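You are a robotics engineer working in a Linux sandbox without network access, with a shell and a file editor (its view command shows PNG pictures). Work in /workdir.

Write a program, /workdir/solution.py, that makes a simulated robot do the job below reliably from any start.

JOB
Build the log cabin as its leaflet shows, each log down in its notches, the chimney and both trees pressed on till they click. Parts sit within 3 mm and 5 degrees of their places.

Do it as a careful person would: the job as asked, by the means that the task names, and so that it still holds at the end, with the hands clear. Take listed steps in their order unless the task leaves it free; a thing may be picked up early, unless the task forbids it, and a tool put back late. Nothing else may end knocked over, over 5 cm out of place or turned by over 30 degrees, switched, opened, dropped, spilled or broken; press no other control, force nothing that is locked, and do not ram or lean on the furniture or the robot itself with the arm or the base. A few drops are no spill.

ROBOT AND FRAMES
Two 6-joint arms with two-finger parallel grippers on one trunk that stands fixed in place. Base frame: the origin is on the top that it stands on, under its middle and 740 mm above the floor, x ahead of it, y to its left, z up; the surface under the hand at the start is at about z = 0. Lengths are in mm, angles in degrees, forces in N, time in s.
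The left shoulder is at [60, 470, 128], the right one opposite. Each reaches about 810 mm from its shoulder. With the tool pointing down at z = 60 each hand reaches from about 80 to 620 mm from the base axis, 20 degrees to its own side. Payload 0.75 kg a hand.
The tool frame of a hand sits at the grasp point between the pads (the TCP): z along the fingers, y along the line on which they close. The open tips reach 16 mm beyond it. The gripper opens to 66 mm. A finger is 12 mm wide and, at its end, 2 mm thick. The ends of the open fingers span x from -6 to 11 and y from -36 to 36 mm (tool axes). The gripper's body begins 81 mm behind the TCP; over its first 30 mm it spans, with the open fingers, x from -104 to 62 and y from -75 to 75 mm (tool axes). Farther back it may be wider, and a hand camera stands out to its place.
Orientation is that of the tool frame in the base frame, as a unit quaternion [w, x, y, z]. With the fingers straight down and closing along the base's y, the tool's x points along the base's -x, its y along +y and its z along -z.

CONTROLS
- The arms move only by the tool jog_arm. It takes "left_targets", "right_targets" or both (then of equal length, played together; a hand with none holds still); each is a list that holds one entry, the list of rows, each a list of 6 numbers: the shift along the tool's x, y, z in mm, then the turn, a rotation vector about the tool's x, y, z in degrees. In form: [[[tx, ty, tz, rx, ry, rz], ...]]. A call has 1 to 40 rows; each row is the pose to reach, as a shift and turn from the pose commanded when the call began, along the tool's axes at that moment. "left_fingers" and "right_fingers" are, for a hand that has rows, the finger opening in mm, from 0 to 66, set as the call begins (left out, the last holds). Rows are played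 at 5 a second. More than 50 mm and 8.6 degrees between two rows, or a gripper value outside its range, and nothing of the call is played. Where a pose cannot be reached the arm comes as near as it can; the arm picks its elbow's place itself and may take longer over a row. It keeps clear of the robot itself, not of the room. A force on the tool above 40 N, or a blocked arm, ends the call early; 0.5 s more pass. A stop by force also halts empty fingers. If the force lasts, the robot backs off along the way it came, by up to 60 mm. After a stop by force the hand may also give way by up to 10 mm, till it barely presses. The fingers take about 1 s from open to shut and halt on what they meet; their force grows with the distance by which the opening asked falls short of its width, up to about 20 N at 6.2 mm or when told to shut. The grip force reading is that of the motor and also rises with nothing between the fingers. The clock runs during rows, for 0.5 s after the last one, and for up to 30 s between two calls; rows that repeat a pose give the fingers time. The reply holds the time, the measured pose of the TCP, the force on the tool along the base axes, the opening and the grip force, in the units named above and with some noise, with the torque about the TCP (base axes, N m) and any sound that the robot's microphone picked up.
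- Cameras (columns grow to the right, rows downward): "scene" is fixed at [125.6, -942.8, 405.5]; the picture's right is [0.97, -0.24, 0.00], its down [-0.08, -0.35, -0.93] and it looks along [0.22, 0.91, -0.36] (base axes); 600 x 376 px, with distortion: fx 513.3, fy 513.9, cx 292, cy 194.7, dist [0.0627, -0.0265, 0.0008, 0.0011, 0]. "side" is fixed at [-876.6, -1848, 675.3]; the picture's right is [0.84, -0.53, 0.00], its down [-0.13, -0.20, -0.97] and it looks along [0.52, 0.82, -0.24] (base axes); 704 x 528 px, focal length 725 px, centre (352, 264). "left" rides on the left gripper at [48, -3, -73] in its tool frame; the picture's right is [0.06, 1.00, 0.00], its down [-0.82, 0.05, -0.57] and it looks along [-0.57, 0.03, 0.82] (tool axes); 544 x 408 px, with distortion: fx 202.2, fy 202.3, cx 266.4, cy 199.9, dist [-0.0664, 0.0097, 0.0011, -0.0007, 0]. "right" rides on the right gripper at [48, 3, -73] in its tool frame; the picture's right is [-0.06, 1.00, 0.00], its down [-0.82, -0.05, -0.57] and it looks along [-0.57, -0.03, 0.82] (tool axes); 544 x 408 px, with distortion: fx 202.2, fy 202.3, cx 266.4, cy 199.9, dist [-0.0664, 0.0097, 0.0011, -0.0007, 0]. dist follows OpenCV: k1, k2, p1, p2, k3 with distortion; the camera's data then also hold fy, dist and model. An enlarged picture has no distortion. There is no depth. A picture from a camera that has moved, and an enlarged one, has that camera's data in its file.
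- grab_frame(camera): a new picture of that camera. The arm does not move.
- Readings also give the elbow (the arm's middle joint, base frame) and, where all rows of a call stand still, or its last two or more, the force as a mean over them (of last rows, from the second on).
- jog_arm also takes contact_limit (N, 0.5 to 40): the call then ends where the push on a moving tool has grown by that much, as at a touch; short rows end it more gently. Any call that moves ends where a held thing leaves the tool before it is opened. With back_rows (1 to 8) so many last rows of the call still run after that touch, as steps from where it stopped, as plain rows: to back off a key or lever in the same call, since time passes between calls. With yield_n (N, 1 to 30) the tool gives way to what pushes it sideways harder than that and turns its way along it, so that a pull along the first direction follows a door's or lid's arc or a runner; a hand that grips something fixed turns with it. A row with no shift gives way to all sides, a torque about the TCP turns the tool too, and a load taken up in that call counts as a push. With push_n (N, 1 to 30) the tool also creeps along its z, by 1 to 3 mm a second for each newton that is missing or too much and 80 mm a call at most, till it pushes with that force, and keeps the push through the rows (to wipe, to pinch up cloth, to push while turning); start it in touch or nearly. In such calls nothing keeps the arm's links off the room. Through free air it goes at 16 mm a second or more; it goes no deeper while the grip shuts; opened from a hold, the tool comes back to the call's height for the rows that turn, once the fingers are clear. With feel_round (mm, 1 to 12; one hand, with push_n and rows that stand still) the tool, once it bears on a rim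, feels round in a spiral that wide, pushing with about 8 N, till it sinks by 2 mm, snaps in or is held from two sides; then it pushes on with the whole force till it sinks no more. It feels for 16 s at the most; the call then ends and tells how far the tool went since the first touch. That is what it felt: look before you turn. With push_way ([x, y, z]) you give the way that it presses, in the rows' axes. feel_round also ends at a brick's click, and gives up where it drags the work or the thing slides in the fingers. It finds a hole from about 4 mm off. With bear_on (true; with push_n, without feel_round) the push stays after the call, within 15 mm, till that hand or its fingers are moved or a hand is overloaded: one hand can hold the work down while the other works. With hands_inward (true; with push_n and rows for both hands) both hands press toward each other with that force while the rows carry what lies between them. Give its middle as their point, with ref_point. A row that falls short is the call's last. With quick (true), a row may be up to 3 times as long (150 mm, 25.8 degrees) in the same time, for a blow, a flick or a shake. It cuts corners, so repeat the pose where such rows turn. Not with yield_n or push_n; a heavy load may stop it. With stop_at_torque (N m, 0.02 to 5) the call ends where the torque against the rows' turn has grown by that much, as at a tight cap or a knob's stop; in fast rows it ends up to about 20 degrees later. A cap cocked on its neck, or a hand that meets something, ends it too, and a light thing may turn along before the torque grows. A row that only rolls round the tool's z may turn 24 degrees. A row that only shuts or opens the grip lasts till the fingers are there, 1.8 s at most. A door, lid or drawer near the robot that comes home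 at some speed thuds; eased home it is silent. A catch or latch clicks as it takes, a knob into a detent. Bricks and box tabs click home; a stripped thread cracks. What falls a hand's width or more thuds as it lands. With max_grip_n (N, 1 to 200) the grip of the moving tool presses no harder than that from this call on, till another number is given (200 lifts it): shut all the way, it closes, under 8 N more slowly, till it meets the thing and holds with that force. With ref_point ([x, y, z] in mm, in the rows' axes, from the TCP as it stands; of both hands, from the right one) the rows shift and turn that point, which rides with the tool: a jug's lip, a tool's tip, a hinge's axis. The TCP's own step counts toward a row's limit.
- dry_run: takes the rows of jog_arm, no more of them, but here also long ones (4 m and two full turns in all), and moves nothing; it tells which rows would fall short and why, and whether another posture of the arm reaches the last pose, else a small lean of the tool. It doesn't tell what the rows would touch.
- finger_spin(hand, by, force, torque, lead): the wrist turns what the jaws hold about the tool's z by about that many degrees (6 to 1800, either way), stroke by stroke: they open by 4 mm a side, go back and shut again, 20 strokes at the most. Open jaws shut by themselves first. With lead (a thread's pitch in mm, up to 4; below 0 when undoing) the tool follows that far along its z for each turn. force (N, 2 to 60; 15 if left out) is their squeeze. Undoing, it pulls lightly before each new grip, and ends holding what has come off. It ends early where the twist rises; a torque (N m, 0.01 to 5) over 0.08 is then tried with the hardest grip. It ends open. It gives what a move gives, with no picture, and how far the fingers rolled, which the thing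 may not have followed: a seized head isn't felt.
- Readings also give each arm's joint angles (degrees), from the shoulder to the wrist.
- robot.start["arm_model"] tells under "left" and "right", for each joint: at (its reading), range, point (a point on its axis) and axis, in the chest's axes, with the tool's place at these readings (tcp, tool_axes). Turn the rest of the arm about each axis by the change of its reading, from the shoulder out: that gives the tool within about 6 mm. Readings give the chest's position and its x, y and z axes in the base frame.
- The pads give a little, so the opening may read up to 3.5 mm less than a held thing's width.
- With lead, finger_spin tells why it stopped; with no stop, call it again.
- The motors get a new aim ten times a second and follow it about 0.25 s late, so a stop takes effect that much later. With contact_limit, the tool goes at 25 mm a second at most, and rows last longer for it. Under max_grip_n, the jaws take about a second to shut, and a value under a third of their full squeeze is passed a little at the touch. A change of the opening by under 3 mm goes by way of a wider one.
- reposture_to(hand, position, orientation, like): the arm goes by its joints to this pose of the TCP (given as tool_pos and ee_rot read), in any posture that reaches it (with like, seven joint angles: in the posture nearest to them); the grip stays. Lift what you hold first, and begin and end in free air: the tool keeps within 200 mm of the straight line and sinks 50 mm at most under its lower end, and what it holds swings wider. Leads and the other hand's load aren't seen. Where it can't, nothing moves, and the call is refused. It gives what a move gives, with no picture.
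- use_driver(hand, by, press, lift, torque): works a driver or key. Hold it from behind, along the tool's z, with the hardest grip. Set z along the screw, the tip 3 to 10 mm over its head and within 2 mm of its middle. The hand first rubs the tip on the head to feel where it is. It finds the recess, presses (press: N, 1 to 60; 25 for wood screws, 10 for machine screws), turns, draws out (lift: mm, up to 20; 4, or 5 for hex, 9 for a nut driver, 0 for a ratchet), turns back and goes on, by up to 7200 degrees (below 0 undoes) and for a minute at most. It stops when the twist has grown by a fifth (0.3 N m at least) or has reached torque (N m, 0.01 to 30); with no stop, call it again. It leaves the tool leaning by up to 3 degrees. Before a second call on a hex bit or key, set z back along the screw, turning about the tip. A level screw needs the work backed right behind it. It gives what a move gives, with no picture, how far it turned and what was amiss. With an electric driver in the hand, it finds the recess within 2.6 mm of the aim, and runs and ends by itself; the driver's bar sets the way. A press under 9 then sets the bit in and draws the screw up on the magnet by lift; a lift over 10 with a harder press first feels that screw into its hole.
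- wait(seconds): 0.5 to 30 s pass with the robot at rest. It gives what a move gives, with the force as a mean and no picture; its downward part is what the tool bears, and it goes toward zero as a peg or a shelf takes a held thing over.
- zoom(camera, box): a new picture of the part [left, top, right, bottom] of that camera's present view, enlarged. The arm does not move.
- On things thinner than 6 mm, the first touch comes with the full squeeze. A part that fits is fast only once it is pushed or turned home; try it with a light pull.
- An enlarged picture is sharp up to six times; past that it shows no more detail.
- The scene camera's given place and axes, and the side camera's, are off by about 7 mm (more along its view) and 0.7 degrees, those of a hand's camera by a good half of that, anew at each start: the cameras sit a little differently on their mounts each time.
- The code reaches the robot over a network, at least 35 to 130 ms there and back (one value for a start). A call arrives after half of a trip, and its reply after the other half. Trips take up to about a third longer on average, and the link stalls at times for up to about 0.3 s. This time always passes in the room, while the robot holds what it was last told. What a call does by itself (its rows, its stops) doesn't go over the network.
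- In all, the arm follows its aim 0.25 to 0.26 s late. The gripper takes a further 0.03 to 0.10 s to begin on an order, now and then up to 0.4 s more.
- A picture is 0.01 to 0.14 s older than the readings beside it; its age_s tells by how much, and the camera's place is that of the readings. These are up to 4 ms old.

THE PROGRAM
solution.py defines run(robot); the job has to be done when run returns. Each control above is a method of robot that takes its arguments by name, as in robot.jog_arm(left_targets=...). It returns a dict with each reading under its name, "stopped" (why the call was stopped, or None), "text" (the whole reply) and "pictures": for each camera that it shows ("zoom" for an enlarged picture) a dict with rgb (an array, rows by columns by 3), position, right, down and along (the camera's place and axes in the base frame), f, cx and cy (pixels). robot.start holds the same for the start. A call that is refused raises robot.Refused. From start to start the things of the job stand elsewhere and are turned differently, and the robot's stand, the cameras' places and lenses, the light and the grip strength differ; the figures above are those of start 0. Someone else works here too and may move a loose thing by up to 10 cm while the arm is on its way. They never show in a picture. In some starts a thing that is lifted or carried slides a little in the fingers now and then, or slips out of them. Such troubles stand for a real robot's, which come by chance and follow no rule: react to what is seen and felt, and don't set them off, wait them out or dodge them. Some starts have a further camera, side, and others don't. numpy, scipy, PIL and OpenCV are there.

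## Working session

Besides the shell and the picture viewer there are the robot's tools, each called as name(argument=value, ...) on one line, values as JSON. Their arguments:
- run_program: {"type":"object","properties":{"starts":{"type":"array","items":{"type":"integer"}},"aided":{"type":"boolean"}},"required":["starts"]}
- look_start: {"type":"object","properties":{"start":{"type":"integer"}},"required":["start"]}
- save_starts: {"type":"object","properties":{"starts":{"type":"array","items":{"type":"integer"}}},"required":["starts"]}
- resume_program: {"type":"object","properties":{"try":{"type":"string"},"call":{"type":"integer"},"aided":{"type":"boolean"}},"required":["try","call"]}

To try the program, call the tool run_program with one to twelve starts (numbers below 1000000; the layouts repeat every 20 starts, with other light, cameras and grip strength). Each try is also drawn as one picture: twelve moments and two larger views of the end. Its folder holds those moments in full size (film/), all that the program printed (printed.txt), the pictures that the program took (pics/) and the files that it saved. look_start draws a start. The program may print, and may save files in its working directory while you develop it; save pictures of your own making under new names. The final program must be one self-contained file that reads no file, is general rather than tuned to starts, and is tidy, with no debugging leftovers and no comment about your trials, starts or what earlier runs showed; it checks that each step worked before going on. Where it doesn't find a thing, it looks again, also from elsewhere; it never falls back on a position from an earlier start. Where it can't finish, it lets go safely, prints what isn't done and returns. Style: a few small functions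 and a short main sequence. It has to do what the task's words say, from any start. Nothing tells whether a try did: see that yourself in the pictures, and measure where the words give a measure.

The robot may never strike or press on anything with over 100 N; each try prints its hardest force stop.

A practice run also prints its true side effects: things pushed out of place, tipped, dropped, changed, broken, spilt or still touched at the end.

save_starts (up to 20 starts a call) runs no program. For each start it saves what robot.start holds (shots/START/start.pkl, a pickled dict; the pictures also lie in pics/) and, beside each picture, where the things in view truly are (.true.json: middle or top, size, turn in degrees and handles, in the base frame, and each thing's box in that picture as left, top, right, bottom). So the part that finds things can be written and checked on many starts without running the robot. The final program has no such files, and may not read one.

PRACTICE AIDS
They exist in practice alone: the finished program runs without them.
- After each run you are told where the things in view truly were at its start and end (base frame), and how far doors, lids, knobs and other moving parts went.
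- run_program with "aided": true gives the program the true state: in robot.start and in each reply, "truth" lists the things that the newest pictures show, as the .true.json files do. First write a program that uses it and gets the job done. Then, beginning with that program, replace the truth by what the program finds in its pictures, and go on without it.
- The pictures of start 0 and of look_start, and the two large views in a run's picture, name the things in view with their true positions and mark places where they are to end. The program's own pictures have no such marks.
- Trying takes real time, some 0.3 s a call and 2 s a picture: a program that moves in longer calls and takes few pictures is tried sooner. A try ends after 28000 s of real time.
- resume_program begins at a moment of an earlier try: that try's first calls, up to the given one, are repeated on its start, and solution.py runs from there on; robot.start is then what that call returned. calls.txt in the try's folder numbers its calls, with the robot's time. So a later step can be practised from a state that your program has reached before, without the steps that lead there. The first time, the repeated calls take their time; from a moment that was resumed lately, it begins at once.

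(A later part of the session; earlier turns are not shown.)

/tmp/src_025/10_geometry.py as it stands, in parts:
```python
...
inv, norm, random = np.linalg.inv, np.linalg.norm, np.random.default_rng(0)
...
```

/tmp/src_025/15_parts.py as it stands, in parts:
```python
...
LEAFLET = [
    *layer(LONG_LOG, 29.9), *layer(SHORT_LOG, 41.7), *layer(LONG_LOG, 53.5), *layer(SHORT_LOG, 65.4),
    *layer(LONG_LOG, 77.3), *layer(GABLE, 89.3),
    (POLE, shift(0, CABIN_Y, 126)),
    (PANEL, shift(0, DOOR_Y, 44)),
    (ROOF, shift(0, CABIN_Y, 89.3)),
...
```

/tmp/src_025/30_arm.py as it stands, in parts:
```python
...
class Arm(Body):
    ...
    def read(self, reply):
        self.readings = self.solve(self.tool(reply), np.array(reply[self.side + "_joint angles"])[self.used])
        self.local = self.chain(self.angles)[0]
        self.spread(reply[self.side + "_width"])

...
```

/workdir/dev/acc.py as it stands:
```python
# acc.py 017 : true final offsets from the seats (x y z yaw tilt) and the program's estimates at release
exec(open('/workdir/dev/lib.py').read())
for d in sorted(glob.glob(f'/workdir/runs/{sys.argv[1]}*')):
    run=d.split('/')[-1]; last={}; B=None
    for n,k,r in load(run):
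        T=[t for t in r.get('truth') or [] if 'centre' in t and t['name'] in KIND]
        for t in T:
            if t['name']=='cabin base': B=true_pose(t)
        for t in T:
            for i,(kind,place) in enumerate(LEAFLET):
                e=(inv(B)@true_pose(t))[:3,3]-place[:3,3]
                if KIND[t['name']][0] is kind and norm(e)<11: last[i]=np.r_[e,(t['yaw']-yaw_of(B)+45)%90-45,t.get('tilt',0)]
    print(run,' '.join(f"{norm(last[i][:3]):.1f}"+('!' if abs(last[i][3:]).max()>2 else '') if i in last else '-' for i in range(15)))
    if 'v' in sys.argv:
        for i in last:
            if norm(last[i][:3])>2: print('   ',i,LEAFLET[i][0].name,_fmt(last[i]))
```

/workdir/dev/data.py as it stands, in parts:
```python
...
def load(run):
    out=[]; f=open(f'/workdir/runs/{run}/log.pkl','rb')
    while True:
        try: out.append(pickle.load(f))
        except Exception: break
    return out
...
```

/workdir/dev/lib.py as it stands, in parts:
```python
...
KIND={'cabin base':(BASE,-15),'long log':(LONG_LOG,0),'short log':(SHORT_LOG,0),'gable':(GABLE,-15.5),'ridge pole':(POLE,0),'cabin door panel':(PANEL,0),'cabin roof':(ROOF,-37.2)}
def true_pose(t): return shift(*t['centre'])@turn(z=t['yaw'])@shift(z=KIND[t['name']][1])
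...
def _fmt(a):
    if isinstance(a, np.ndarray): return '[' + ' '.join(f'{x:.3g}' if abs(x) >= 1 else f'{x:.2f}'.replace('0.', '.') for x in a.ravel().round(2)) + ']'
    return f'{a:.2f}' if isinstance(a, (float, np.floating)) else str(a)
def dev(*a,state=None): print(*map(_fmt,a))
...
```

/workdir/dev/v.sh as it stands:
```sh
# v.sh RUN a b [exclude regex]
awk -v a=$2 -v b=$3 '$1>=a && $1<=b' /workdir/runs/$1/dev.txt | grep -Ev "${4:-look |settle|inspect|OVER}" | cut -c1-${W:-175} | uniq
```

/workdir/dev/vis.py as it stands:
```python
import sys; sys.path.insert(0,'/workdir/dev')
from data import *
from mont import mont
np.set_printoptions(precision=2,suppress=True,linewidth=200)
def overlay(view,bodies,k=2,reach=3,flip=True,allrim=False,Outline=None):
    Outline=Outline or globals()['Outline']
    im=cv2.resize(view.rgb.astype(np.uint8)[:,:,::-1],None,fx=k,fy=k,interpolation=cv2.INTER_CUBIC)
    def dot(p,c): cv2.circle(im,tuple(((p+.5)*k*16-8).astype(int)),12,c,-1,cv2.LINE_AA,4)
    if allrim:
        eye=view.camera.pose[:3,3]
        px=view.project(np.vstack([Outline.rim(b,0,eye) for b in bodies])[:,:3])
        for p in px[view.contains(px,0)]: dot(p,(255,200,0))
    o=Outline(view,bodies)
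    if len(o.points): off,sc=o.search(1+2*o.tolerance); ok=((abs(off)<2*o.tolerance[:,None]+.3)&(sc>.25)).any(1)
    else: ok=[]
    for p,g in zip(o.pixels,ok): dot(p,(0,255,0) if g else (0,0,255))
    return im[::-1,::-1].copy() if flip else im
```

run_program(starts=[14,15,16,17,18,19,22,24,25,26,40,51], aided=true)

```text
start 14: the program ran to its end; ended at 1154 s after 855 calls; force stops 0; side effects: none; picture: runs/026_start14/film.png
truly, at the start (base frame, mm): cabin base middle [365.0, 38.0, 15.0], turned -86.0 degrees; long log middle [225.0, 300.0, 21.0], turned -87.0 degrees; long log middle [278.0, 302.0, 21.0], turned -87.0 degrees; short log middle [217.0, 480.0, 21.0], turned -87.0 degrees; short log middle [270.0, 482.0, 21.0], turned -87.0 degrees; long log middle [331.0, 305.0, 21.0], turned -87.0 degrees; long log middle [384.0, 307.0, 21.0], turned -87.0 degrees; short log middle [323.0, 485.0, 21.0], turned -87.0 degrees; short log middle [376.0, 487.0, 21.0], turned -87.0 degrees; long log middle [437.0, 309.0, 21.0], turned -87.0 degrees; long log middle [490.0, 312.0, 21.0], turned -87.0 degrees; gable middle [437.0, 490.0, 37.0], turned -87.0 degrees; gable middle [470.0, -244.0, 37.0], turned -104.0 degrees; ridge pole middle [430.0, -409.0, 16.0], turned -104.0 degrees; cabin door panel middle [339.0, -191.0, 35.0], turned -104.0 degrees; cabin roof middle [310.0, -375.0, 46.0], turned -104.0 degrees
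truly, at the end (base frame, mm): cabin base middle [365.0, 38.0, 15.0], turned -86.0 degrees; long log middle [349.0, 38.0, 77.0], turned -85.0 degrees; long log middle [349.0, 36.0, 30.0], turned -85.0 degrees; short log middle [390.0, -19.0, 65.0], turned -175.0 degrees; short log middle [381.0, 100.0, 65.0], turned -175.0 degrees; long log middle [347.0, 37.0, 53.0], turned -85.0 degrees; long log middle [424.0, 44.0, 77.0], turned -85.0 degrees; short log middle [390.0, -21.0, 42.0], turned -175.0 degrees; short log middle [381.0, 99.0, 42.0], turned -175.0 degrees; long log middle [423.0, 43.0, 53.0], turned -86.0 degrees; long log middle [423.0, 43.0, 30.0], turned -86.0 degrees; gable middle [383.0, 102.0, 105.0], turned -175.0 degrees; gable middle [392.0, -17.0, 105.0], turned -175.0 degrees; ridge pole middle [387.0, 41.0, 126.0], turned 95.0 degrees; cabin door panel middle [328.0, 36.0, 44.0], turned 94.0 degrees; cabin roof middle [388.0, 41.0, 127.0], turned -85.0 degrees
The step with a door is taken up again: the door did not go down
The step with a door is taken up again: the door did not go down
The cabin is built.

start 15: the program ran to its end; ended at 962 s after 726 calls; force stops 0; side effects: none; picture: runs/026_start15/film.png
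truly, at the start (base frame, mm): cabin base middle [298.0, 49.0, 15.0], turned -95.0 degrees; long log middle [227.0, 285.0, 21.0], turned -87.0 degrees; long log middle [280.0, 288.0, 21.0], turned -87.0 degrees; short log middle [218.0, 465.0, 21.0], turned -87.0 degrees; short log middle [271.0, 468.0, 21.0], turned -87.0 degrees; long log middle [333.0, 291.0, 21.0], turned -87.0 degrees; long log middle [386.0, 293.0, 21.0], turned -87.0 degrees; short log middle [324.0, 470.0, 21.0], turned -87.0 degrees; short log middle [377.0, 473.0, 21.0], turned -87.0 degrees; long log middle [439.0, 296.0, 21.0], turned -87.0 degrees; long log middle [492.0, 299.0, 21.0], turned -87.0 degrees; gable middle [438.0, 476.0, 37.0], turned -87.0 degrees; gable middle [467.0, -216.0, 37.0], turned -101.0 degrees; ridge pole middle [434.0, -383.0, 16.0], turned -101.0 degrees; cabin door panel middle [334.0, -169.0, 35.0], turned -101.0 degrees; cabin roof middle [312.0, -354.0, 46.0], turned -101.0 degrees
truly, at the end (base frame, mm): cabin base middle [298.0, 49.0, 15.0], turned -95.0 degrees; long log middle [281.0, 50.0, 30.0], turned -95.0 degrees; long log middle [280.0, 51.0, 53.0], turned -95.0 degrees; short log middle [311.0, -13.0, 65.0], turned -5.0 degrees; short log middle [322.0, 106.0, 65.0], turned -5.0 degrees; long log middle [281.0, 50.0, 77.0], turned -95.0 degrees; long log middle [355.0, 44.0, 77.0], turned -95.0 degrees; short log middle [313.0, -13.0, 42.0], turned -5.0 degrees; short log middle [322.0, 107.0, 42.0], turned -5.0 degrees; long log middle [356.0, 44.0, 30.0], turned -95.0 degrees; long log middle [354.0, 44.0, 53.0], turned -95.0 degrees; gable middle [324.0, 108.0, 105.0], turned -5.0 degrees; gable middle [313.0, -13.0, 105.0], turned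 175.0 degrees; ridge pole middle [319.0, 48.0, 126.0], turned -95.0 degrees; cabin door panel middle [259.0, 51.0, 44.0], turned 85.0 degrees; cabin roof middle [318.0, 48.0, 127.0], turned -95.0 degrees
The step with a door is taken up again: the door did not go down
The step with a door is taken up again: the door did not go down
The step with a door is taken up again: the door did not go down
The cabin is built.

start 16: the program ran to its end; ended at 807 s after 582 calls; force stops 0; side effects: none; picture: runs/026_start16/film.png
truly, at the start (base frame, mm): cabin base middle [349.0, 35.0, 15.0], turned -95.0 degrees; long log middle [198.0, 302.0, 21.0], turned -96.0 degrees; long log middle [251.0, 297.0, 21.0], turned -96.0 degrees; short log middle [216.0, 481.0, 21.0], turned -96.0 degrees; short log middle [269.0, 476.0, 21.0], turned -96.0 degrees; long log middle [304.0, 292.0, 21.0], turned -96.0 degrees; long log middle [356.0, 286.0, 21.0], turned -96.0 degrees; short log middle [322.0, 471.0, 21.0], turned -96.0 degrees; short log middle [375.0, 465.0, 21.0], turned -96.0 degrees; long log middle [409.0, 281.0, 21.0], turned -96.0 degrees; long log middle [462.0, 276.0, 21.0], turned -96.0 degrees; gable middle [435.0, 459.0, 37.0], turned -96.0 degrees; gable middle [468.0, -238.0, 37.0], turned -99.0 degrees; ridge pole middle [442.0, -406.0, 16.0], turned -99.0 degrees; cabin door panel middle [332.0, -198.0, 35.0], turned -99.0 degrees; cabin roof middle [320.0, -383.0, 46.0], turned -99.0 degrees
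truly, at the end (base frame, mm): cabin base middle [349.0, 35.0, 15.0], turned -95.0 degrees; long log middle [333.0, 36.0, 77.0], turned -95.0 degrees; long log middle [408.0, 29.0, 77.0], turned -95.0 degrees; short log middle [365.0, -27.0, 65.0], turned 175.0 degrees; short log middle [375.0, 92.0, 65.0], turned 175.0 degrees; long log middle [332.0, 36.0, 30.0], turned -95.0 degrees; long log middle [331.0, 35.0, 53.0], turned -95.0 degrees; short log middle [364.0, -28.0, 42.0], turned 175.0 degrees; short log middle [374.0, 92.0, 42.0], turned 176.0 degrees; long log middle [406.0, 29.0, 53.0], turned -95.0 degrees; long log middle [405.0, 29.0, 30.0], turned -95.0 degrees; gable middle [375.0, 92.0, 105.0], turned 175.0 degrees; gable middle [365.0, -26.0, 105.0], turned 175.0 degrees; ridge pole middle [370.0, 34.0, 126.0], turned -95.0 degrees; cabin door panel middle [311.0, 38.0, 44.0], turned 85.0 degrees; cabin roof middle [370.0, 35.0, 127.0], turned -95.0 degrees
The cabin is built.

start 17: the program ran to its end; ended at 931 s after 673 calls; force stops 0; side effects: none; picture: runs/026_start17/film.png
truly, at the start (base frame, mm): cabin base middle [324.0, 54.0, 15.0], turned -91.0 degrees; long log middle [231.0, 277.0, 21.0], turned -86.0 degrees; long log middle [284.0, 281.0, 21.0], turned -86.0 degrees; short log middle [219.0, 457.0, 21.0], turned -86.0 degrees; short log middle [272.0, 460.0, 21.0], turned -86.0 degrees; long log middle [337.0, 284.0, 21.0], turned -86.0 degrees; long log middle [390.0, 288.0, 21.0], turned -86.0 degrees; short log middle [325.0, 464.0, 21.0], turned -86.0 degrees; short log middle [378.0, 467.0, 21.0], turned -86.0 degrees; long log middle [443.0, 291.0, 21.0], turned -86.0 degrees;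 long log middle [496.0, 295.0, 21.0], turned -86.0 degrees; gable middle [439.0, 471.0, 37.0], turned -86.0 degrees; gable middle [453.0, -164.0, 37.0], turned -87.0 degrees; ridge pole middle [460.0, -333.0, 16.0], turned -87.0 degrees; cabin door panel middle [312.0, -150.0, 35.0], turned -87.0 degrees; cabin roof middle [335.0, -334.0, 46.0], turned -87.0 degrees
truly, at the end (base frame, mm): cabin base middle [324.0, 54.0, 15.0], turned -91.0 degrees; long log middle [306.0, 54.0, 30.0], turned -91.0 degrees; long log middle [306.0, 54.0, 53.0], turned -91.0 degrees; short log middle [342.0, -7.0, 65.0], turned 179.0 degrees; short log middle [346.0, 113.0, 65.0], turned -1.0 degrees; long log middle [307.0, 54.0, 77.0], turned -92.0 degrees; long log middle [382.0, 52.0, 77.0], turned -92.0 degrees; short log middle [343.0, -7.0, 42.0], turned -2.0 degrees; short log middle [345.0, 112.0, 42.0], turned -2.0 degrees; long log middle [382.0, 52.0, 53.0], turned -91.0 degrees; long log middle [381.0, 52.0, 30.0], turned -91.0 degrees; gable middle [345.0, 113.0, 105.0], turned -2.0 degrees; gable middle [342.0, -6.0, 105.0], turned 179.0 degrees; ridge pole middle [342.0, 54.0, 126.0], turned -92.0 degrees; cabin door panel middle [285.0, 54.0, 44.0], turned 88.0 degrees; cabin roof middle [343.0, 52.0, 127.0], turned -92.0 degrees
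The step with a door is taken up again: the door did not go down
The step with a door is taken up again: the door did not go down
The step with a door is taken up again: the door did not go down
The cabin is built.

start 18: the program ran to its end; ended at 975 s after 746 calls; force stops 0; side effects: none; picture: runs/026_start18/film.png
truly, at the start (base frame, mm): cabin base middle [345.0, 42.0, 15.0], turned -88.0 degrees; long log middle [210.0, 330.0, 21.0], turned -94.0 degrees; long log middle [263.0, 326.0, 21.0], turned -94.0 degrees; short log middle [223.0, 510.0, 21.0], turned -94.0 degrees; short log middle [276.0, 506.0, 21.0], turned -94.0 degrees; long log middle [316.0, 322.0, 21.0], turned -94.0 degrees; long log middle [368.0, 318.0, 21.0], turned -94.0 degrees; short log middle [329.0, 502.0, 21.0], turned -94.0 degrees; short log middle [382.0, 498.0, 21.0], turned -94.0 degrees; long log middle [421.0, 314.0, 21.0], turned -94.0 degrees; long log middle [474.0, 310.0, 21.0], turned -94.0 degrees; gable middle [443.0, 493.0, 37.0], turned -94.0 degrees; gable middle [477.0, -180.0, 37.0], turned -93.0 degrees; ridge pole middle [468.0, -350.0, 16.0], turned -93.0 degrees; cabin door panel middle [338.0, -153.0, 35.0], turned -93.0 degrees; cabin roof middle [344.0, -339.0, 46.0], turned -93.0 degrees
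truly, at the end (base frame, mm): cabin base middle [344.0, 41.0, 15.0], turned -87.0 degrees; long log middle [327.0, 41.0, 77.0], turned -87.0 degrees; long log middle [402.0, 45.0, 77.0], turned -87.0 degrees; short log middle [367.0, -17.0, 65.0], turned -177.0 degrees; short log middle [361.0, 102.0, 65.0], turned 3.0 degrees; long log middle [326.0, 41.0, 30.0], turned -87.0 degrees; long log middle [326.0, 40.0, 53.0], turned -87.0 degrees; short log middle [367.0, -18.0, 42.0], turned -177.0 degrees; short log middle [361.0, 102.0, 42.0], turned 3.0 degrees; long log middle [401.0, 44.0, 53.0], turned -87.0 degrees; long log middle [400.0, 45.0, 30.0], turned -87.0 degrees; gable middle [362.0, 103.0, 105.0], turned -178.0 degrees; gable middle [367.0, -17.0, 105.0], turned -177.0 degrees; ridge pole middle [364.0, 43.0, 126.0], turned -87.0 degrees; cabin door panel middle [305.0, 40.0, 44.0], turned -87.0 degrees; cabin roof middle [364.0, 42.0, 127.0], turned -87.0 degrees
The step with a short log is taken up again: the short log did not go down
The step with a tree is taken up again: the tree did not go down
The cabin is built.

start 19: the program ran to its end; ended at 1912 s after 1077 calls; force stops 0; side effects: none; picture: runs/026_start19/film.png
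truly, at the start (base frame, mm): cabin base middle [359.0, 30.0, 15.0], turned -90.0 degrees; long log middle [223.0, 308.0, 21.0], turned -87.0 degrees; long log middle [276.0, 311.0, 21.0], turned -87.0 degrees; short log middle [212.0, 488.0, 21.0], turned -87.0 degrees; short log middle [265.0, 491.0, 21.0], turned -87.0 degrees; long log middle [329.0, 314.0, 21.0], turned -87.0 degrees; long log middle [382.0, 317.0, 21.0], turned -87.0 degrees; short log middle [318.0, 494.0, 21.0], turned -87.0 degrees; short log middle [371.0, 497.0, 21.0], turned -87.0 degrees; long log middle [435.0, 321.0, 21.0], turned -87.0 degrees; long log middle [487.0, 324.0, 21.0], turned -87.0 degrees; gable middle [432.0, 501.0, 37.0], turned -87.0 degrees; gable middle [481.0, -187.0, 37.0], turned -91.0 degrees; ridge pole middle [477.0, -357.0, 16.0], turned -91.0 degrees; cabin door panel middle [342.0, -164.0, 35.0], turned -91.0 degrees; cabin roof middle [352.0, -349.0, 46.0], turned -91.0 degrees
truly, at the end (base frame, mm): cabin base middle [359.0, 30.0, 15.0], turned -90.0 degrees; long log middle [340.0, 29.0, 77.0], turned -89.0 degrees; long log middle [342.0, 30.0, 30.0], turned -90.0 degrees; short log middle [378.0, -31.0, 65.0], turned 0.0 degrees; short log middle [378.0, 90.0, 65.0], turned -180.0 degrees; long log middle [341.0, 29.0, 53.0], turned -91.0 degrees; long log middle [415.0, 30.0, 77.0], turned -89.0 degrees; short log middle [379.0, -30.0, 42.0], turned -180.0 degrees; short log middle [380.0, 90.0, 42.0], turned -180.0 degrees; long log middle [416.0, 29.0, 53.0], turned -91.0 degrees; long log middle [417.0, 30.0, 30.0], turned -90.0 degrees; gable middle [377.0, 90.0, 105.0], turned 1.0 degrees; gable middle [378.0, -32.0, 105.0], turned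 -179.0 degrees; ridge pole middle [378.0, 26.0, 126.0], turned -89.0 degrees; cabin door panel middle [321.0, 30.0, 44.0], turned -90.0 degrees; cabin roof middle [378.0, 26.0, 127.0], turned 91.0 degrees
The step with a short log is taken up again: the short log did not go down
The step with a short log is taken up again: the short log did not go down
The step with a chimney is taken up again: the chimney did not go down
The step with a chimney is taken up again: the chimney did not go down
The step with a chimney is taken up again: the chimney did not go down
The step with a chimney is taken up again: the chimney did not go down
The step with a chimney is taken up again: the chimney did not go down
The step with a chimney is taken up again: the chimney did not go down
The step with a chimney is taken up again: the chimney did not go down
The step with a chimney is taken up again: the chimney did not go down
The step with a chimney is taken up again: the chimney did not go down
The step with a chimney is taken up again: the chimney did not go down
The step with a chimney is taken up again: the chimney did not go down
The step with a chimney is taken up again: the chimney did not go down
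The step with a chimney is taken up again: the chimney did not go down
The step with a chimney is taken up again: the chimney did not go down
Not done: chimney, tree, tree

start 22: the program ran to its end; ended at 1107 s after 787 calls; force stops 0; side effects: none; picture: runs/026_start22/film.png
truly, at the start (base frame, mm): cabin base middle [304.0, 33.0, 15.0], turned -88.0 degrees; long log middle [216.0, 276.0, 21.0], turned -94.0 degrees; long log middle [269.0, 272.0, 21.0], turned -94.0 degrees; short log middle [228.0, 456.0, 21.0], turned -94.0 degrees; short log middle [281.0, 452.0, 21.0], turned -94.0 degrees; long log middle [322.0, 269.0, 21.0], turned -94.0 degrees; long log middle [374.0, 265.0, 21.0], turned -94.0 degrees; short log middle [334.0, 448.0, 21.0], turned -94.0 degrees; short log middle [387.0, 444.0, 21.0], turned -94.0 degrees; long log middle [427.0, 261.0, 21.0], turned -94.0 degrees; long log middle [480.0, 257.0, 21.0], turned -94.0 degrees; gable middle [448.0, 440.0, 37.0], turned -94.0 degrees; gable middle [488.0, -213.0, 37.0], turned -91.0 degrees; ridge pole middle [484.0, -383.0, 16.0], turned -91.0 degrees; cabin door panel middle [349.0, -190.0, 35.0], turned -91.0 degrees; cabin roof middle [360.0, -375.0, 46.0], turned -91.0 degrees
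truly, at the end (base frame, mm): cabin base middle [304.0, 33.0, 15.0], turned -88.0 degrees; long log middle [286.0, 32.0, 53.0], turned -87.0 degrees; long log middle [286.0, 33.0, 30.0], turned -87.0 degrees; short log middle [326.0, -27.0, 65.0], turned -178.0 degrees; short log middle [320.0, 94.0, 65.0], turned 3.0 degrees; long log middle [286.0, 32.0, 77.0], turned -88.0 degrees; long log middle [361.0, 36.0, 77.0], turned -88.0 degrees; short log middle [326.0, -26.0, 42.0], turned -178.0 degrees; short log middle [321.0, 94.0, 42.0], turned 3.0 degrees; long log middle [360.0, 36.0, 53.0], turned -88.0 degrees; long log middle [361.0, 36.0, 30.0], turned -88.0 degrees; gable middle [321.0, 94.0, 105.0], turned 2.0 degrees; gable middle [326.0, -26.0, 105.0], turned -178.0 degrees; ridge pole middle [323.0, 34.0, 126.0], turned -88.0 degrees; cabin door panel middle [265.0, 32.0, 44.0], turned 92.0 degrees; cabin roof middle [324.0, 33.0, 127.0], turned -88.0 degrees
The step with a gable is taken up again: stopped in row 9 (left hand): the held thing left the tool; the commanded pose is now the measured one
The step with a door is taken up again: the door did not go down
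The step with a door is taken up again: the door did not go down
The cabin is built.

start 24: the program ran to its end; ended at 896 s after 657 calls; force stops 0; side effects: none; picture: runs/026_start24/film.png
truly, at the start (base frame, mm): cabin base middle [312.0, 44.0, 15.0], turned -95.0 degrees; long log middle [212.0, 335.0, 21.0], turned -96.0 degrees; long log middle [264.0, 329.0, 21.0], turned -96.0 degrees; short log middle [230.0, 514.0, 21.0], turned -96.0 degrees; short log middle [283.0, 509.0, 21.0], turned -96.0 degrees; long log middle [317.0, 324.0, 21.0], turned -96.0 degrees; long log middle [370.0, 319.0, 21.0], turned -96.0 degrees; short log middle [336.0, 503.0, 21.0], turned -96.0 degrees; short log middle [388.0, 498.0, 21.0], turned -96.0 degrees; long log middle [422.0, 313.0, 21.0], turned -96.0 degrees; long log middle [475.0, 308.0, 21.0], turned -96.0 degrees; gable middle [449.0, 491.0, 37.0], turned -96.0 degrees; gable middle [466.0, -211.0, 37.0], turned -88.0 degrees; ridge pole middle [471.0, -381.0, 16.0], turned -88.0 degrees; cabin door panel middle [325.0, -195.0, 35.0], turned -88.0 degrees; cabin roof middle [345.0, -380.0, 46.0], turned -88.0 degrees
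truly, at the end (base frame, mm): cabin base middle [312.0, 44.0, 15.0], turned -95.0 degrees; long log middle [295.0, 45.0, 77.0], turned -95.0 degrees; long log middle [295.0, 46.0, 30.0], turned -94.0 degrees; short log middle [328.0, -17.0, 65.0], turned 175.0 degrees; short log middle [337.0, 101.0, 65.0], turned -5.0 degrees; long log middle [295.0, 45.0, 53.0], turned -94.0 degrees; long log middle [370.0, 39.0, 77.0], turned -95.0 degrees; short log middle [327.0, -17.0, 42.0], turned 175.0 degrees; short log middle [337.0, 102.0, 42.0], turned -5.0 degrees; long log middle [369.0, 38.0, 53.0], turned -94.0 degrees; long log middle [369.0, 40.0, 30.0], turned -95.0 degrees; gable middle [337.0, 101.0, 105.0], turned 175.0 degrees; gable middle [327.0, -17.0, 105.0], turned 175.0 degrees; ridge pole middle [332.0, 43.0, 126.0], turned -94.0 degrees; cabin door panel middle [274.0, 48.0, 44.0], turned 85.0 degrees; cabin roof middle [332.0, 42.0, 127.0], turned -95.0 degrees
The step with a ridge pole is taken up again: the ridge pole did not go down
The cabin is built.

start 25: the program ran to its end; ended at 893 s after 647 calls; force stops 0; side effects: none; picture: runs/026_start25/film.png
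truly, at the start (base frame, mm): cabin base middle [360.0, 43.0, 15.0], turned -90.0 degrees; long log middle [217.0, 286.0, 21.0], turned -92.0 degrees; long log middle [270.0, 285.0, 21.0], turned -92.0 degrees; short log middle [222.0, 466.0, 21.0], turned -92.0 degrees; short log middle [275.0, 464.0, 21.0], turned -92.0 degrees; long log middle [323.0, 283.0, 21.0], turned -92.0 degrees; long log middle [376.0, 281.0, 21.0], turned -92.0 degrees; short log middle [328.0, 463.0, 21.0], turned -92.0 degrees; short log middle [381.0, 461.0, 21.0], turned -92.0 degrees; long log middle [429.0, 279.0, 21.0], turned -92.0 degrees; long log middle [482.0, 278.0, 21.0], turned -92.0 degrees; gable middle [442.0, 459.0, 37.0], turned -92.0 degrees; gable middle [447.0, -170.0, 37.0], turned -85.0 degrees; ridge pole middle [461.0, -339.0, 16.0], turned -85.0 degrees; cabin door panel middle [305.0, -162.0, 35.0], turned -85.0 degrees; cabin roof middle [336.0, -345.0, 46.0], turned -85.0 degrees
truly, at the end (base frame, mm): cabin base middle [360.0, 43.0, 15.0], turned -90.0 degrees; long log middle [343.0, 42.0, 77.0], turned -90.0 degrees; long log middle [342.0, 42.0, 53.0], turned -90.0 degrees; short log middle [380.0, -17.0, 65.0], turned -180.0 degrees; short log middle [380.0, 102.0, 65.0], turned -179.0 degrees; long log middle [342.0, 44.0, 30.0], turned -90.0 degrees; long log middle [419.0, 43.0, 77.0], turned -90.0 degrees; short log middle [380.0, -17.0, 42.0], turned -180.0 degrees; short log middle [379.0, 103.0, 42.0], turned 180.0 degrees; long log middle [418.0, 43.0, 53.0], turned -90.0 degrees; long log middle [417.0, 44.0, 30.0], turned -90.0 degrees; gable middle [380.0, 103.0, 105.0], turned -180.0 degrees; gable middle [381.0, -17.0, 105.0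], turned -180.0 degrees; ridge pole middle [380.0, 44.0, 126.0], turned -90.0 degrees; cabin door panel middle [322.0, 43.0, 44.0], turned 90.0 degrees; cabin roof middle [381.0, 42.0, 127.0], turned -90.0 degrees
The cabin is built.

start 26: the program ran to its end; ended at 862 s after 633 calls; force stops 0; side effects: none; picture: runs/026_start26/film.png
truly, at the start (base frame, mm): cabin base middle [372.0, 37.0, 15.0], turned -92.0 degrees; long log middle [215.0, 279.0, 21.0], turned -85.0 degrees; long log middle [267.0, 284.0, 21.0], turned -85.0 degrees; short log middle [199.0, 459.0, 21.0], turned -85.0 degrees; short log middle [252.0, 463.0, 21.0], turned -85.0 degrees; long log middle [320.0, 289.0, 21.0], turned -85.0 degrees; long log middle [373.0, 293.0, 21.0], turned -85.0 degrees; short log middle [304.0, 468.0, 21.0], turned -85.0 degrees; short log middle [357.0, 473.0, 21.0], turned -85.0 degrees; long log middle [426.0, 298.0, 21.0], turned -85.0 degrees; long log middle [479.0, 303.0, 21.0], turned -85.0 degrees; gable middle [418.0, 478.0, 37.0], turned -85.0 degrees; gable middle [455.0, -174.0, 37.0], turned -89.0 degrees; ridge pole middle [458.0, -344.0, 16.0], turned -89.0 degrees; cabin door panel middle [315.0, -156.0, 35.0], turned -89.0 degrees; cabin roof middle [332.0, -341.0, 46.0], turned -89.0 degrees
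truly, at the end (base frame, mm): cabin base middle [372.0, 37.0, 15.0], turned -92.0 degrees; long log middle [355.0, 36.0, 77.0], turned -92.0 degrees; long log middle [354.0, 37.0, 53.0], turned -92.0 degrees; short log middle [390.0, -24.0, 65.0], turned 179.0 degrees; short log middle [393.0, 96.0, 65.0], turned -1.0 degrees; long log middle [355.0, 38.0, 30.0], turned -92.0 degrees; long log middle [430.0, 35.0, 77.0], turned -92.0 degrees; short log middle [390.0, -24.0, 42.0], turned 179.0 degrees; short log middle [394.0, 96.0, 42.0], turned -2.0 degrees; long log middle [429.0, 35.0, 53.0], turned -92.0 degrees; long log middle [429.0, 36.0, 30.0], turned -92.0 degrees; gable middle [395.0, 96.0, 105.0], turned -2.0 degrees; gable middle [391.0, -24.0, 105.0], turned 178.0 degrees; ridge pole middle [394.0, 37.0, 126.0], turned -93.0 degrees; cabin door panel middle [334.0, 38.0, 44.0], turned 88.0 degrees; cabin roof middle [393.0, 36.0, 127.0], turned -92.0 degrees
The cabin is built.

start 40: the program ran to its end; ended at 1044 s after 765 calls; force stops 0; side effects: none; picture: runs/026_start40/film.png
truly, at the start (base frame, mm): cabin base middle [328.0, 45.0, 15.0], turned -96.0 degrees; long log middle [221.0, 298.0, 21.0], turned -86.0 degrees; long log middle [274.0, 301.0, 21.0], turned -86.0 degrees; short log middle [210.0, 478.0, 21.0], turned -86.0 degrees; short log middle [263.0, 481.0, 21.0], turned -86.0 degrees; long log middle [327.0, 305.0, 21.0], turned -86.0 degrees; long log middle [380.0, 308.0, 21.0], turned -86.0 degrees; short log middle [316.0, 484.0, 21.0], turned -86.0 degrees; short log middle [369.0, 487.0, 21.0], turned -86.0 degrees; long log middle [433.0, 311.0, 21.0], turned -86.0 degrees; long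 log middle [486.0, 314.0, 21.0], turned -86.0 degrees; gable middle [429.0, 491.0, 37.0], turned -86.0 degrees; gable middle [470.0, -240.0, 37.0], turned -104.0 degrees; ridge pole middle [430.0, -406.0, 16.0], turned -104.0 degrees; cabin door panel middle [338.0, -188.0, 35.0], turned -104.0 degrees; cabin roof middle [309.0, -371.0, 46.0], turned -104.0 degrees
truly, at the end (base frame, mm): cabin base middle [328.0, 45.0, 15.0], turned -96.0 degrees; long log middle [310.0, 47.0, 53.0], turned -96.0 degrees; long log middle [311.0, 48.0, 30.0], turned -95.0 degrees; short log middle [343.0, -16.0, 65.0], turned -6.0 degrees; short log middle [355.0, 103.0, 65.0], turned -6.0 degrees; long log middle [312.0, 46.0, 77.0], turned -96.0 degrees; long log middle [386.0, 39.0, 77.0], turned -97.0 degrees; short log middle [342.0, -17.0, 42.0], turned -6.0 degrees; short log middle [354.0, 103.0, 42.0], turned -7.0 degrees; long log middle [386.0, 39.0, 53.0], turned -96.0 degrees; long log middle [385.0, 40.0, 30.0], turned -96.0 degrees; gable middle [356.0, 103.0, 105.0], turned -7.0 degrees; gable middle [342.0, -16.0, 105.0], turned 174.0 degrees; ridge pole middle [349.0, 43.0, 126.0], turned -96.0 degrees; cabin door panel middle [290.0, 50.0, 44.0], turned 84.0 degrees; cabin roof middle [349.0, 44.0, 127.0], turned -97.0 degrees
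The step with a door is taken up again: the door did not go down
The step with a door is taken up again: the door did not go down
The cabin is built.

start 51: the program ran to its end; ended at 837 s after 604 calls; force stops 0; side effects: none; picture: runs/026_start51/film.png
truly, at the start (base frame, mm): cabin base middle [282.0, 35.0, 15.0], turned -84.0 degrees; long log middle [237.0, 275.0, 21.0], turned -90.0 degrees; long log middle [290.0, 275.0, 21.0], turned -90.0 degrees; short log middle [237.0, 455.0, 21.0], turned -90.0 degrees; short log middle [290.0, 455.0, 21.0], turned -90.0 degrees; long log middle [343.0, 275.0, 21.0], turned -90.0 degrees; long log middle [396.0, 275.0, 21.0], turned -90.0 degrees; short log middle [343.0, 455.0, 21.0], turned -90.0 degrees; short log middle [396.0, 455.0, 21.0], turned -90.0 degrees; long log middle [449.0, 275.0, 21.0], turned -90.0 degrees; long log middle [502.0, 275.0, 21.0], turned -90.0 degrees; gable middle [457.0, 455.0, 37.0], turned -90.0 degrees; gable middle [476.0, -237.0, 37.0], turned -95.0 degrees; ridge pole middle [462.0, -406.0, 16.0], turned -95.0 degrees; cabin door panel middle [338.0, -205.0, 35.0], turned -95.0 degrees; cabin roof middle [338.0, -391.0, 46.0], turned -95.0 degrees
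truly, at the end (base frame, mm): cabin base middle [282.0, 35.0, 15.0], turned -84.0 degrees; long log middle [264.0, 34.0, 30.0], turned -84.0 degrees; long log middle [265.0, 32.0, 53.0], turned -84.0 degrees; short log middle [308.0, -23.0, 65.0], turned -174.0 degrees; short log middle [296.0, 97.0, 65.0], turned 7.0 degrees; long log middle [266.0, 33.0, 77.0], turned -84.0 degrees; long log middle [340.0, 41.0, 77.0], turned -84.0 degrees; short log middle [295.0, 97.0, 42.0], turned 6.0 degrees; short log middle [309.0, -23.0, 42.0], turned -174.0 degrees; long log middle [339.0, 42.0, 30.0], turned -84.0 degrees; long log middle [340.0, 41.0, 53.0], turned -84.0 degrees; gable middle [296.0, 96.0, 105.0], turned 6.0 degrees; gable middle [309.0, -22.0, 105.0], turned -174.0 degrees; ridge pole middle [302.0, 38.0, 126.0], turned -84.0 degrees; cabin door panel middle [244.0, 31.0, 44.0], turned 96.0 degrees; cabin roof middle [303.0, 36.0, 127.0], turned -84.0 degrees
The step with a door is taken up again: the door is not where it was
The cabin is built.
```

```bash
cd /workdir; python3 dev/acc.py 026 v; bash dev/v.sh 026_start15 400 640 "look |settle|inspect|travel|guess" | grep -n "" | sed -n '/PLAN door/,/PLACED door/p' | cut -d: -f2- | head -70
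```

```text
026_start14 1.2 1.7 0.5 1.1 1.3 0.8 0.9 1.7 2.6 1.9 3.5 4.5 2.6 1.1 3.5
    8 long log [-1.87 1.77 -.30 1 .00]
    10 gable [-2.59 2.42 .20 1 .00]
    11 gable [-3.25 3.1 .20 1 .00]
    12 ridge pole [-1.46 2.16 .00 1 .00]
    14 roof [-1.39 3.15 .50 1 .00]
026_start15 0.7 0.7 1.2 0.6 1.4 0.9 1.6 1.8 0.4 0.7 1.3 0.6 1.3 1.7 0.9
026_start16 1.6 0.7 1.1 1.5 1.1 1.7 1.4 1.4 2.0 1.6 1.3 1.4 1.3 0.3 2.1
    8 long log [.83 1.8 -.30 .00 .00]
    14 roof [-1.83 .92 .50 .00 .00]
026_start17 1.1 0.6 1.7 0.7 1.2 0.8 1.2 1.2 1.2 0.7 0.7 1.0 2.0 1.2 2.0
    12 ridge pole [-.31 -2 .00 -1 .00]
026_start18 1.7 1.1 0.3 0.3 0.7 0.7 0.4 1.0 1.2 1.1 1.6 0.9 1.0 1.4 0.5
026_start19 0.5 0.5 1.0 0.3 1.2 1.2 1.1 1.5 1.5 1.8 2.0 2.2 4.1 0.0 4.2
    10 gable [.00 -2 .20 1 .00]
    11 gable [2 -1 .20 1 .00]
    12 ridge pole [4 -1 .00 1 .00]
    14 roof [4 -1 .50 1 .00]
026_start22 1.1 0.8 1.0 0.4 1.8 0.8 2.0 0.8 1.1 0.7 1.0 0.3 1.0 1.1 0.9
026_start24 1.1 0.7 0.3 0.7 1.1 0.8 1.1 1.5 0.8 0.7 1.1 0.6 0.7 0.7 0.6
026_start25 1.1 1.1 1.0 0.3 0.7 1.2 1.1 0.4 1.5 1.2 0.2 1.0 1.0 0.0 1.5
026_start26 1.1 0.6 0.4 0.5 0.7 0.9 1.2 0.5 0.6 1.7 1.0 1.2 2.1 0.3 1.2
    12 ridge pole [-.77 1.99 .00 -1 .00]
026_start40 1.0 1.2 0.5 0.5 1.0 0.8 1.0 1.6 0.9 1.7 1.9 0.9 1.1 1.0 1.6
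026_start51 1.0 1.0 0.7 1.0 1.0 1.3 0.6 0.6 0.9 1.4 0.9 1.0 0.9 0.2 1.6
 438  538 PLAN door 4.88 right hold [-.00 -9.11 20.9] 48.00 z [-.33 .06 -.94] [.34 -.03 -.94] [40 25 90 15 78 45] [77 43 57 -20 78 -94]
 445  550 GRIPPED 32.90 34.00 [1.15 -.69 -1.04 -.14 .06 -.12]
 455  572 OVER [1.25 1.4 .22 .25 -.50 .24]
 460  579 OVER [1.14 .42 .43 .20 -.13 -.12]
 465  586 OVER [.92 -.61 -.79 -.68 -.13 .53]
 470  594 OVER [.66 -.05 -.78 -.27 -.10 -.12]
 473  596 DOWN [.82 1.24 2.21 .14 -.20 .07] False
 477  599 OVER [.30 .55 7.59 .54 .06 .03]
 482  606 OVER [1.32 -.23 -2.71 .62 -.25 -.01]
 485  608 OVER [-.17 -.20 -.50 -.90 .25 -.03]
 488  611 DOWN [-1.63 .75 7.32 .33 .47 -.06] False
 492  614 OVER [-2.78 -2.08 10 -.88 .61 .24]
 497  621 OVER [1.09 -.52 -1.41 -.83 .09 .07]
 501  626 OVER [.04 .06 .46 .41 -.25 .14]
 504  628 DOWN [-.55 .61 6.54 .72 -.25 .12] False
 504  628 INTERRUPTED the door did not go down
 511  634 OVER [.08 .89 5.74 .21 .17 -.35]
 516  642 OVER [-.63 .39 .91 .33 .30 -.02]
 519  644 DOWN [-.34 .57 6.51 .18 .40 -.02] False
 519  644 INTERRUPTED the door did not go down
 526  650 OVER [1.43 2.01 2.01 .05 -.07 -.24]
 529  652 OVER [-.46 -.37 1.08 .37 .11 -.04]
 532  655 DOWN [-2.3 .44 7.24 1.16 .33 .21] False
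 536  658 OVER [-.76 -.81 6.18 -.03 -.04 .15]
 541  665 OVER [-1.4 .59 .28 .14 .28 -.05]
 546  672 OVER [-1.22 -1.13 -.80 -1.31 .20 .22]
 551  679 OVER [.04 .98 3.03 .91 -.25 -.10]
 556  686 OVER [-.93 .54 .71 .22 .01 .21]
 559  689 DOWN [-.69 .66 6.52 -.42 .21 .09] False
 559  689 INTERRUPTED the door did not go down
 576  730 FOUND door 1.00 [216 58.6 43.3] -94.98 [-.00 .01 1]
 576  730 PLAN door 3.44 left hold [.00 -1.84 22.5] 48.00 z [.18 -.01 -.98] [.17 -.01 -.98] [74 19 96 -11 61 74] [68 22 91 -10 62 68]
 583  741 GRIPPED 32.60 34.00 [.75 -.00 -.26 -.13 -.29 .08]
 591  750 OVER [.20 .08 4.2 -.45 -.14 -.08]
 594  753 OVER [.12 -.18 .43 -.20 -.18 .10]
 597  756 DOWN [.33 -.03 .29 -.19 -.23 -.05] False
 601  759 PLACED door [.65 -.25 -.32 -.01 -.00 .04]
```

```bash
cd /workdir; cat > dev/hist.py <<'E'
# hist.py RUN [thr]: when seated parts moved (truth)
exec(open('/workdir/dev/lib.py').read())
thr=float(sys.argv[2]) if len(sys.argv)>2 else 1.3
for d in sorted(glob.glob(f'/workdir/runs/{sys.argv[1]}*')):
    run=d.split('/')[-1]; last={}; B=None; print('==',run)
    L=[l.split() for l in open(d+'/dev.txt')]; plans=[(int(l[0]),l[3]) for l in L if l[2]=='PLAN']; placed=[int(l[0]) for l in L if l[2]=='PLACED']
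    for c,(n,k,r) in enumerate(load(run)):
        T=[t for t in r.get('truth') or [] if 'centre' in t and t['name'] in KIND]; out=[]
        for t in T:
            if t['name']=='cabin base': B=true_pose(t)
        for t in T:
            for i,(kind,place) in enumerate(LEAFLET):
                e=(inv(B)@true_pose(t))[:3,3]-place[:3,3]
                if KIND[t['name']][0] is kind and norm(e)<11 and i<len(placed) and c>=placed[i]-1:
                    if i in last and norm(e-last[i])>thr: out.append(f'{i}:{_fmt(last[i].round(1))}>{_fmt(e.round(1))}'); last[i]=e
                    last.setdefault(i,e)
        if out: print(c,[p for n,p in plans if n<=c][-1],*out)
E
OMP_NUM_THREADS=1 python3 dev/hist.py 026 | cut -c1-200
```

```text
== 026_start14
446 gable 7:[-.50 -.10 .60]>[-.40 .90 -.40] 4:[-.90 .70 .50]>[.10 .60 -.50]
508 ridge 9:[.70 -.60 -.30]>[-.20 .50 -.30] 6:[.20 -.80 .60]>[-.80 -.70 -.40] 10:[.30 .20 .20]>[-.70 1.3 .20]
509 ridge 11:[-1.4 1 .20]>[-2.3 2 .20]
511 ridge 11:[-2.3 2 .20]>[-1.3 3 .20]
538 ridge 9:[-.20 .50 -.30]>[-1.1 1.5 -.30] 5:[.70 -.60 .50]>[-.30 -.50 -.50] 8:[-.90 .70 -.30]>[-1.9 1.8 -.30] 10:[-.70 1.3 .20]>[-1.6 2.4 .20]
550 ridge 11:[-1.3 3 .20]>[-2.3 2 .20]
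737 chimney 11:[-2.3 2 .20]>[-3.3 3.1 .20] 12:[-.50 1.1 .00]>[-1.5 2.2 .00] 14:[-.50 2.1 .50]>[-1.4 3.2 .50]
== 026_start15
== 026_start16
354 gable 6:[1 -.10 .60]>[1 .90 -.40]
357 gable 5:[2.6 -.30 .50]>[1.6 -.40 -.50]
473 roof 9:[.50 .50 -.30]>[1.4 1.6 -.30]
503 chimney 7:[.50 .30 .60]>[.40 1.3 -.40] 11:[.50 .30 .20]>[-.60 1.3 .20] 14:[.20 1.1 .50]>[-1.8 .90 .50]
== 026_start17
342 long 7:[-.30 -1 .60]>[.70 -.90 -.40]
373 gable 4:[1 -.50 .50]>[1 .50 -.50]
577 roof 6:[.60 -.00 .60]>[.60 1 -.40]
603 chimney 5:[1.3 -.50 .50]>[.30 -.50 -.50]
667 tree 0:[.00 -1.5 .10]>[1 -.50 .10]
== 026_start18
445 gable 4:[-1 -1.4 .50]>[-.00 -1.5 -.50]
576 roof 12:[-.30 -1 .00]>[-1.3 .10 .00]
588 roof 7:[-.30 -.10 .60]>[-.20 .90 -.40]
645 chimney 4:[-.00 -1.5 -.50]>[-1 -.40 -.50]
678 tree 8:[-1 -.40 -.30]>[.00 .50 -.30] 7:[-.20 .90 -.40]>[.70 -.10 -.40] 6:[.60 -.90 .60]>[1.6 -1 -.40] 12:[-1.3 .10 .00]>[-.30 -1 .00]
679 tree 7:[.70 -.10 -.40]>[-.90 -.10 -.40] 6:[1.6 -1 -.40]>[-.00 .20 -.40]
== 026_start19
218 short 0:[-1 -.50 .10]>[.00 .50 .10]
220 short 2:[.00 1 .30]>[1 .00 .30]
409 short 5:[1 -.50 .50]>[.00 .50 .50]
514 gable 4:[.00 -.50 .50]>[-1 -.50 -.50]
613 door 9:[1 -.50 -.30]>[.00 .50 -.30]
716 chimney 7:[-1 1 .60]>[.00 1 -.40]
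717 chimney 14:[1 1 .50]>[.00 .00 .50]
731 chimney 2:[1 .00 .30]>[.00 1 .30]
732 chimney 8:[-1 .50 -.30]>[.00 1.5 -.30] 4:[-1 -.50 -.50]>[.00 .50 -.50]
775 chimney 5:[.00 .50 .50]>[.00 -.50 -.50]
776 chimney 12:[-1 1 .00]>[1 .00 .00]
777 chimney 11:[-1 .00 .20]>[.00 -1 .20]
793 chimney 10:[-1 1 .20]>[.00 .00 .20]
794 chimney 3:[-1 1 .30]>[.00 .00 .30]
810 chimney 9:[.00 .50 -.30]>[1 -.50 -.30] 8:[.00 1.5 -.30]>[1 .50 -.30] 14:[.00 .00 .50]>[2 -1 .50]
811 chimney 7:[.00 1 -.40]>[1 .00 -.40]
814 chimney 9:[1 -.50 -.30]>[-3 -2.5 -.30] 7:[1 .00 -.40]>[-2 -2 -.40] 6:[.00 .00 .60]>[-2 -1 -.40] 8:[1 .50 -.30]>[-3 -2.5 -.30] 4:[.00 .50 -.50]>[-1 -.50 -.50] 10:[.00 .00 .20]>[-4 -3 .20] 11:[.00 -
817 chimney 9:[-3 -2.5 -.30]>[-1 -.50 -.30] 7:[-2 -2 -.40]>[-1 -1 -.40] 8:[-3 -2.5 -.30]>[-3 -.50 -.30] 10:[-4 -3 .20]>[-3 -2 .20] 11:[-3 -4 .20]>[-2 1 .20] 12:[-2 -3 .00]>[-1 .00 .00] 14:[-2 -3 .50]>
877 chimney 9:[-1 -.50 -.30]>[.00 -1.5 -.30]
900 chimney 14:[-1 .00 .50]>[1 .00 .50]
949 chimney 8:[-3 -.50 -.30]>[-1 -.50 -.30] 10:[-3 -2 .20]>[-2 -1 .20]
950 chimney 11:[-2 1 .20]>[-1 .00 .20] 12:[-1 .00 .00]>[1 .00 .00]
973 chimney 10:[-2 -1 .20]>[-1 -2 .20]
974 chimney 7:[-1 -1 -.40]>[.00 -2 -.40] 8:[-1 -.50 -.30]>[.00 -1.5 -.30] 11:[-1 .00 .20]>[1 -2 .20] 12:[1 .00 .00]>[3 -2 .00] 14:[1 .00 .50]>[3 -2 .50]
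994 chimney 11:[1 -2 .20]>[.00 -1 .20] 12:[3 -2 .00]>[2 -1 .00] 14:[3 -2 .50]>[2 -1 .50]
1047 chimney 6:[-2 -1 -.40]>[.00 -1 -.40]
1048 chimney 4:[-1 -.50 -.50]>[1 -.50 -.50]
1068 chimney 7:[.00 -2 -.40]>[1 -1 -.40]
1069 chimney 11:[.00 -1 .20]>[2 .00 .20] 12:[2 -1 .00]>[4 -1 .00] 14:[2 -1 .50]>[4 -1 .50]
== 026_start22
547 ridge 10:[.70 .10 .20]>[-.40 -.90 .20]
673 roof 7:[.70 -1.1 .60]>[.70 -.10 -.40]
== 026_start24
551 roof 7:[-.60 1.3 .60]>[.40 1.3 -.40]
== 026_start25
169 short 0:[1 .50 .10]>[-1 .50 .10]
203 long 1:[.00 .50 .10]>[-1 -.50 .10] 3:[.00 1 .30]>[.00 -1 .30] 2:[1 .00 .30]>[.00 -1 .30]
518 roof 7:[1 .00 .60]>[.00 .00 -.40]
574 chimney 8:[1 .50 -.30]>[.00 1.5 -.30]
== 026_start26
223 long 3:[-1.7 .00 .30]>[.30 .10 .30]
403 gable 5:[1.6 -.50 .50]>[.60 -.50 -.50] 7:[-.70 .10 .60]>[.30 .10 -.40] 4:[1 -.40 .50]>[.00 -.50 -.50]
462 ridge 11:[.40 -.90 .20]>[.30 1.1 .20]
== 026_start40
194 short 2:[.70 -1.1 .30]>[-.40 -.20 .30]
201 short 1:[-.10 -.60 .10]>[-1.2 .30 .10]
456 gable 0:[-.90 -1.3 .10]>[.00 -.20 .10]
459 gable 4:[-1.1 .70 .50]>[-.10 .80 -.50]
589 door 6:[-.40 -.20 .60]>[-.50 .80 -.40]
697 chimney 7:[-.80 .30 .60]>[-.90 1.3 -.40]
== 026_start51
344 long 6:[.70 -.70 .60]>[-.20 .40 .60]
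371 gable 4:[-1 -.10 .50]>[.10 .80 .50]
```

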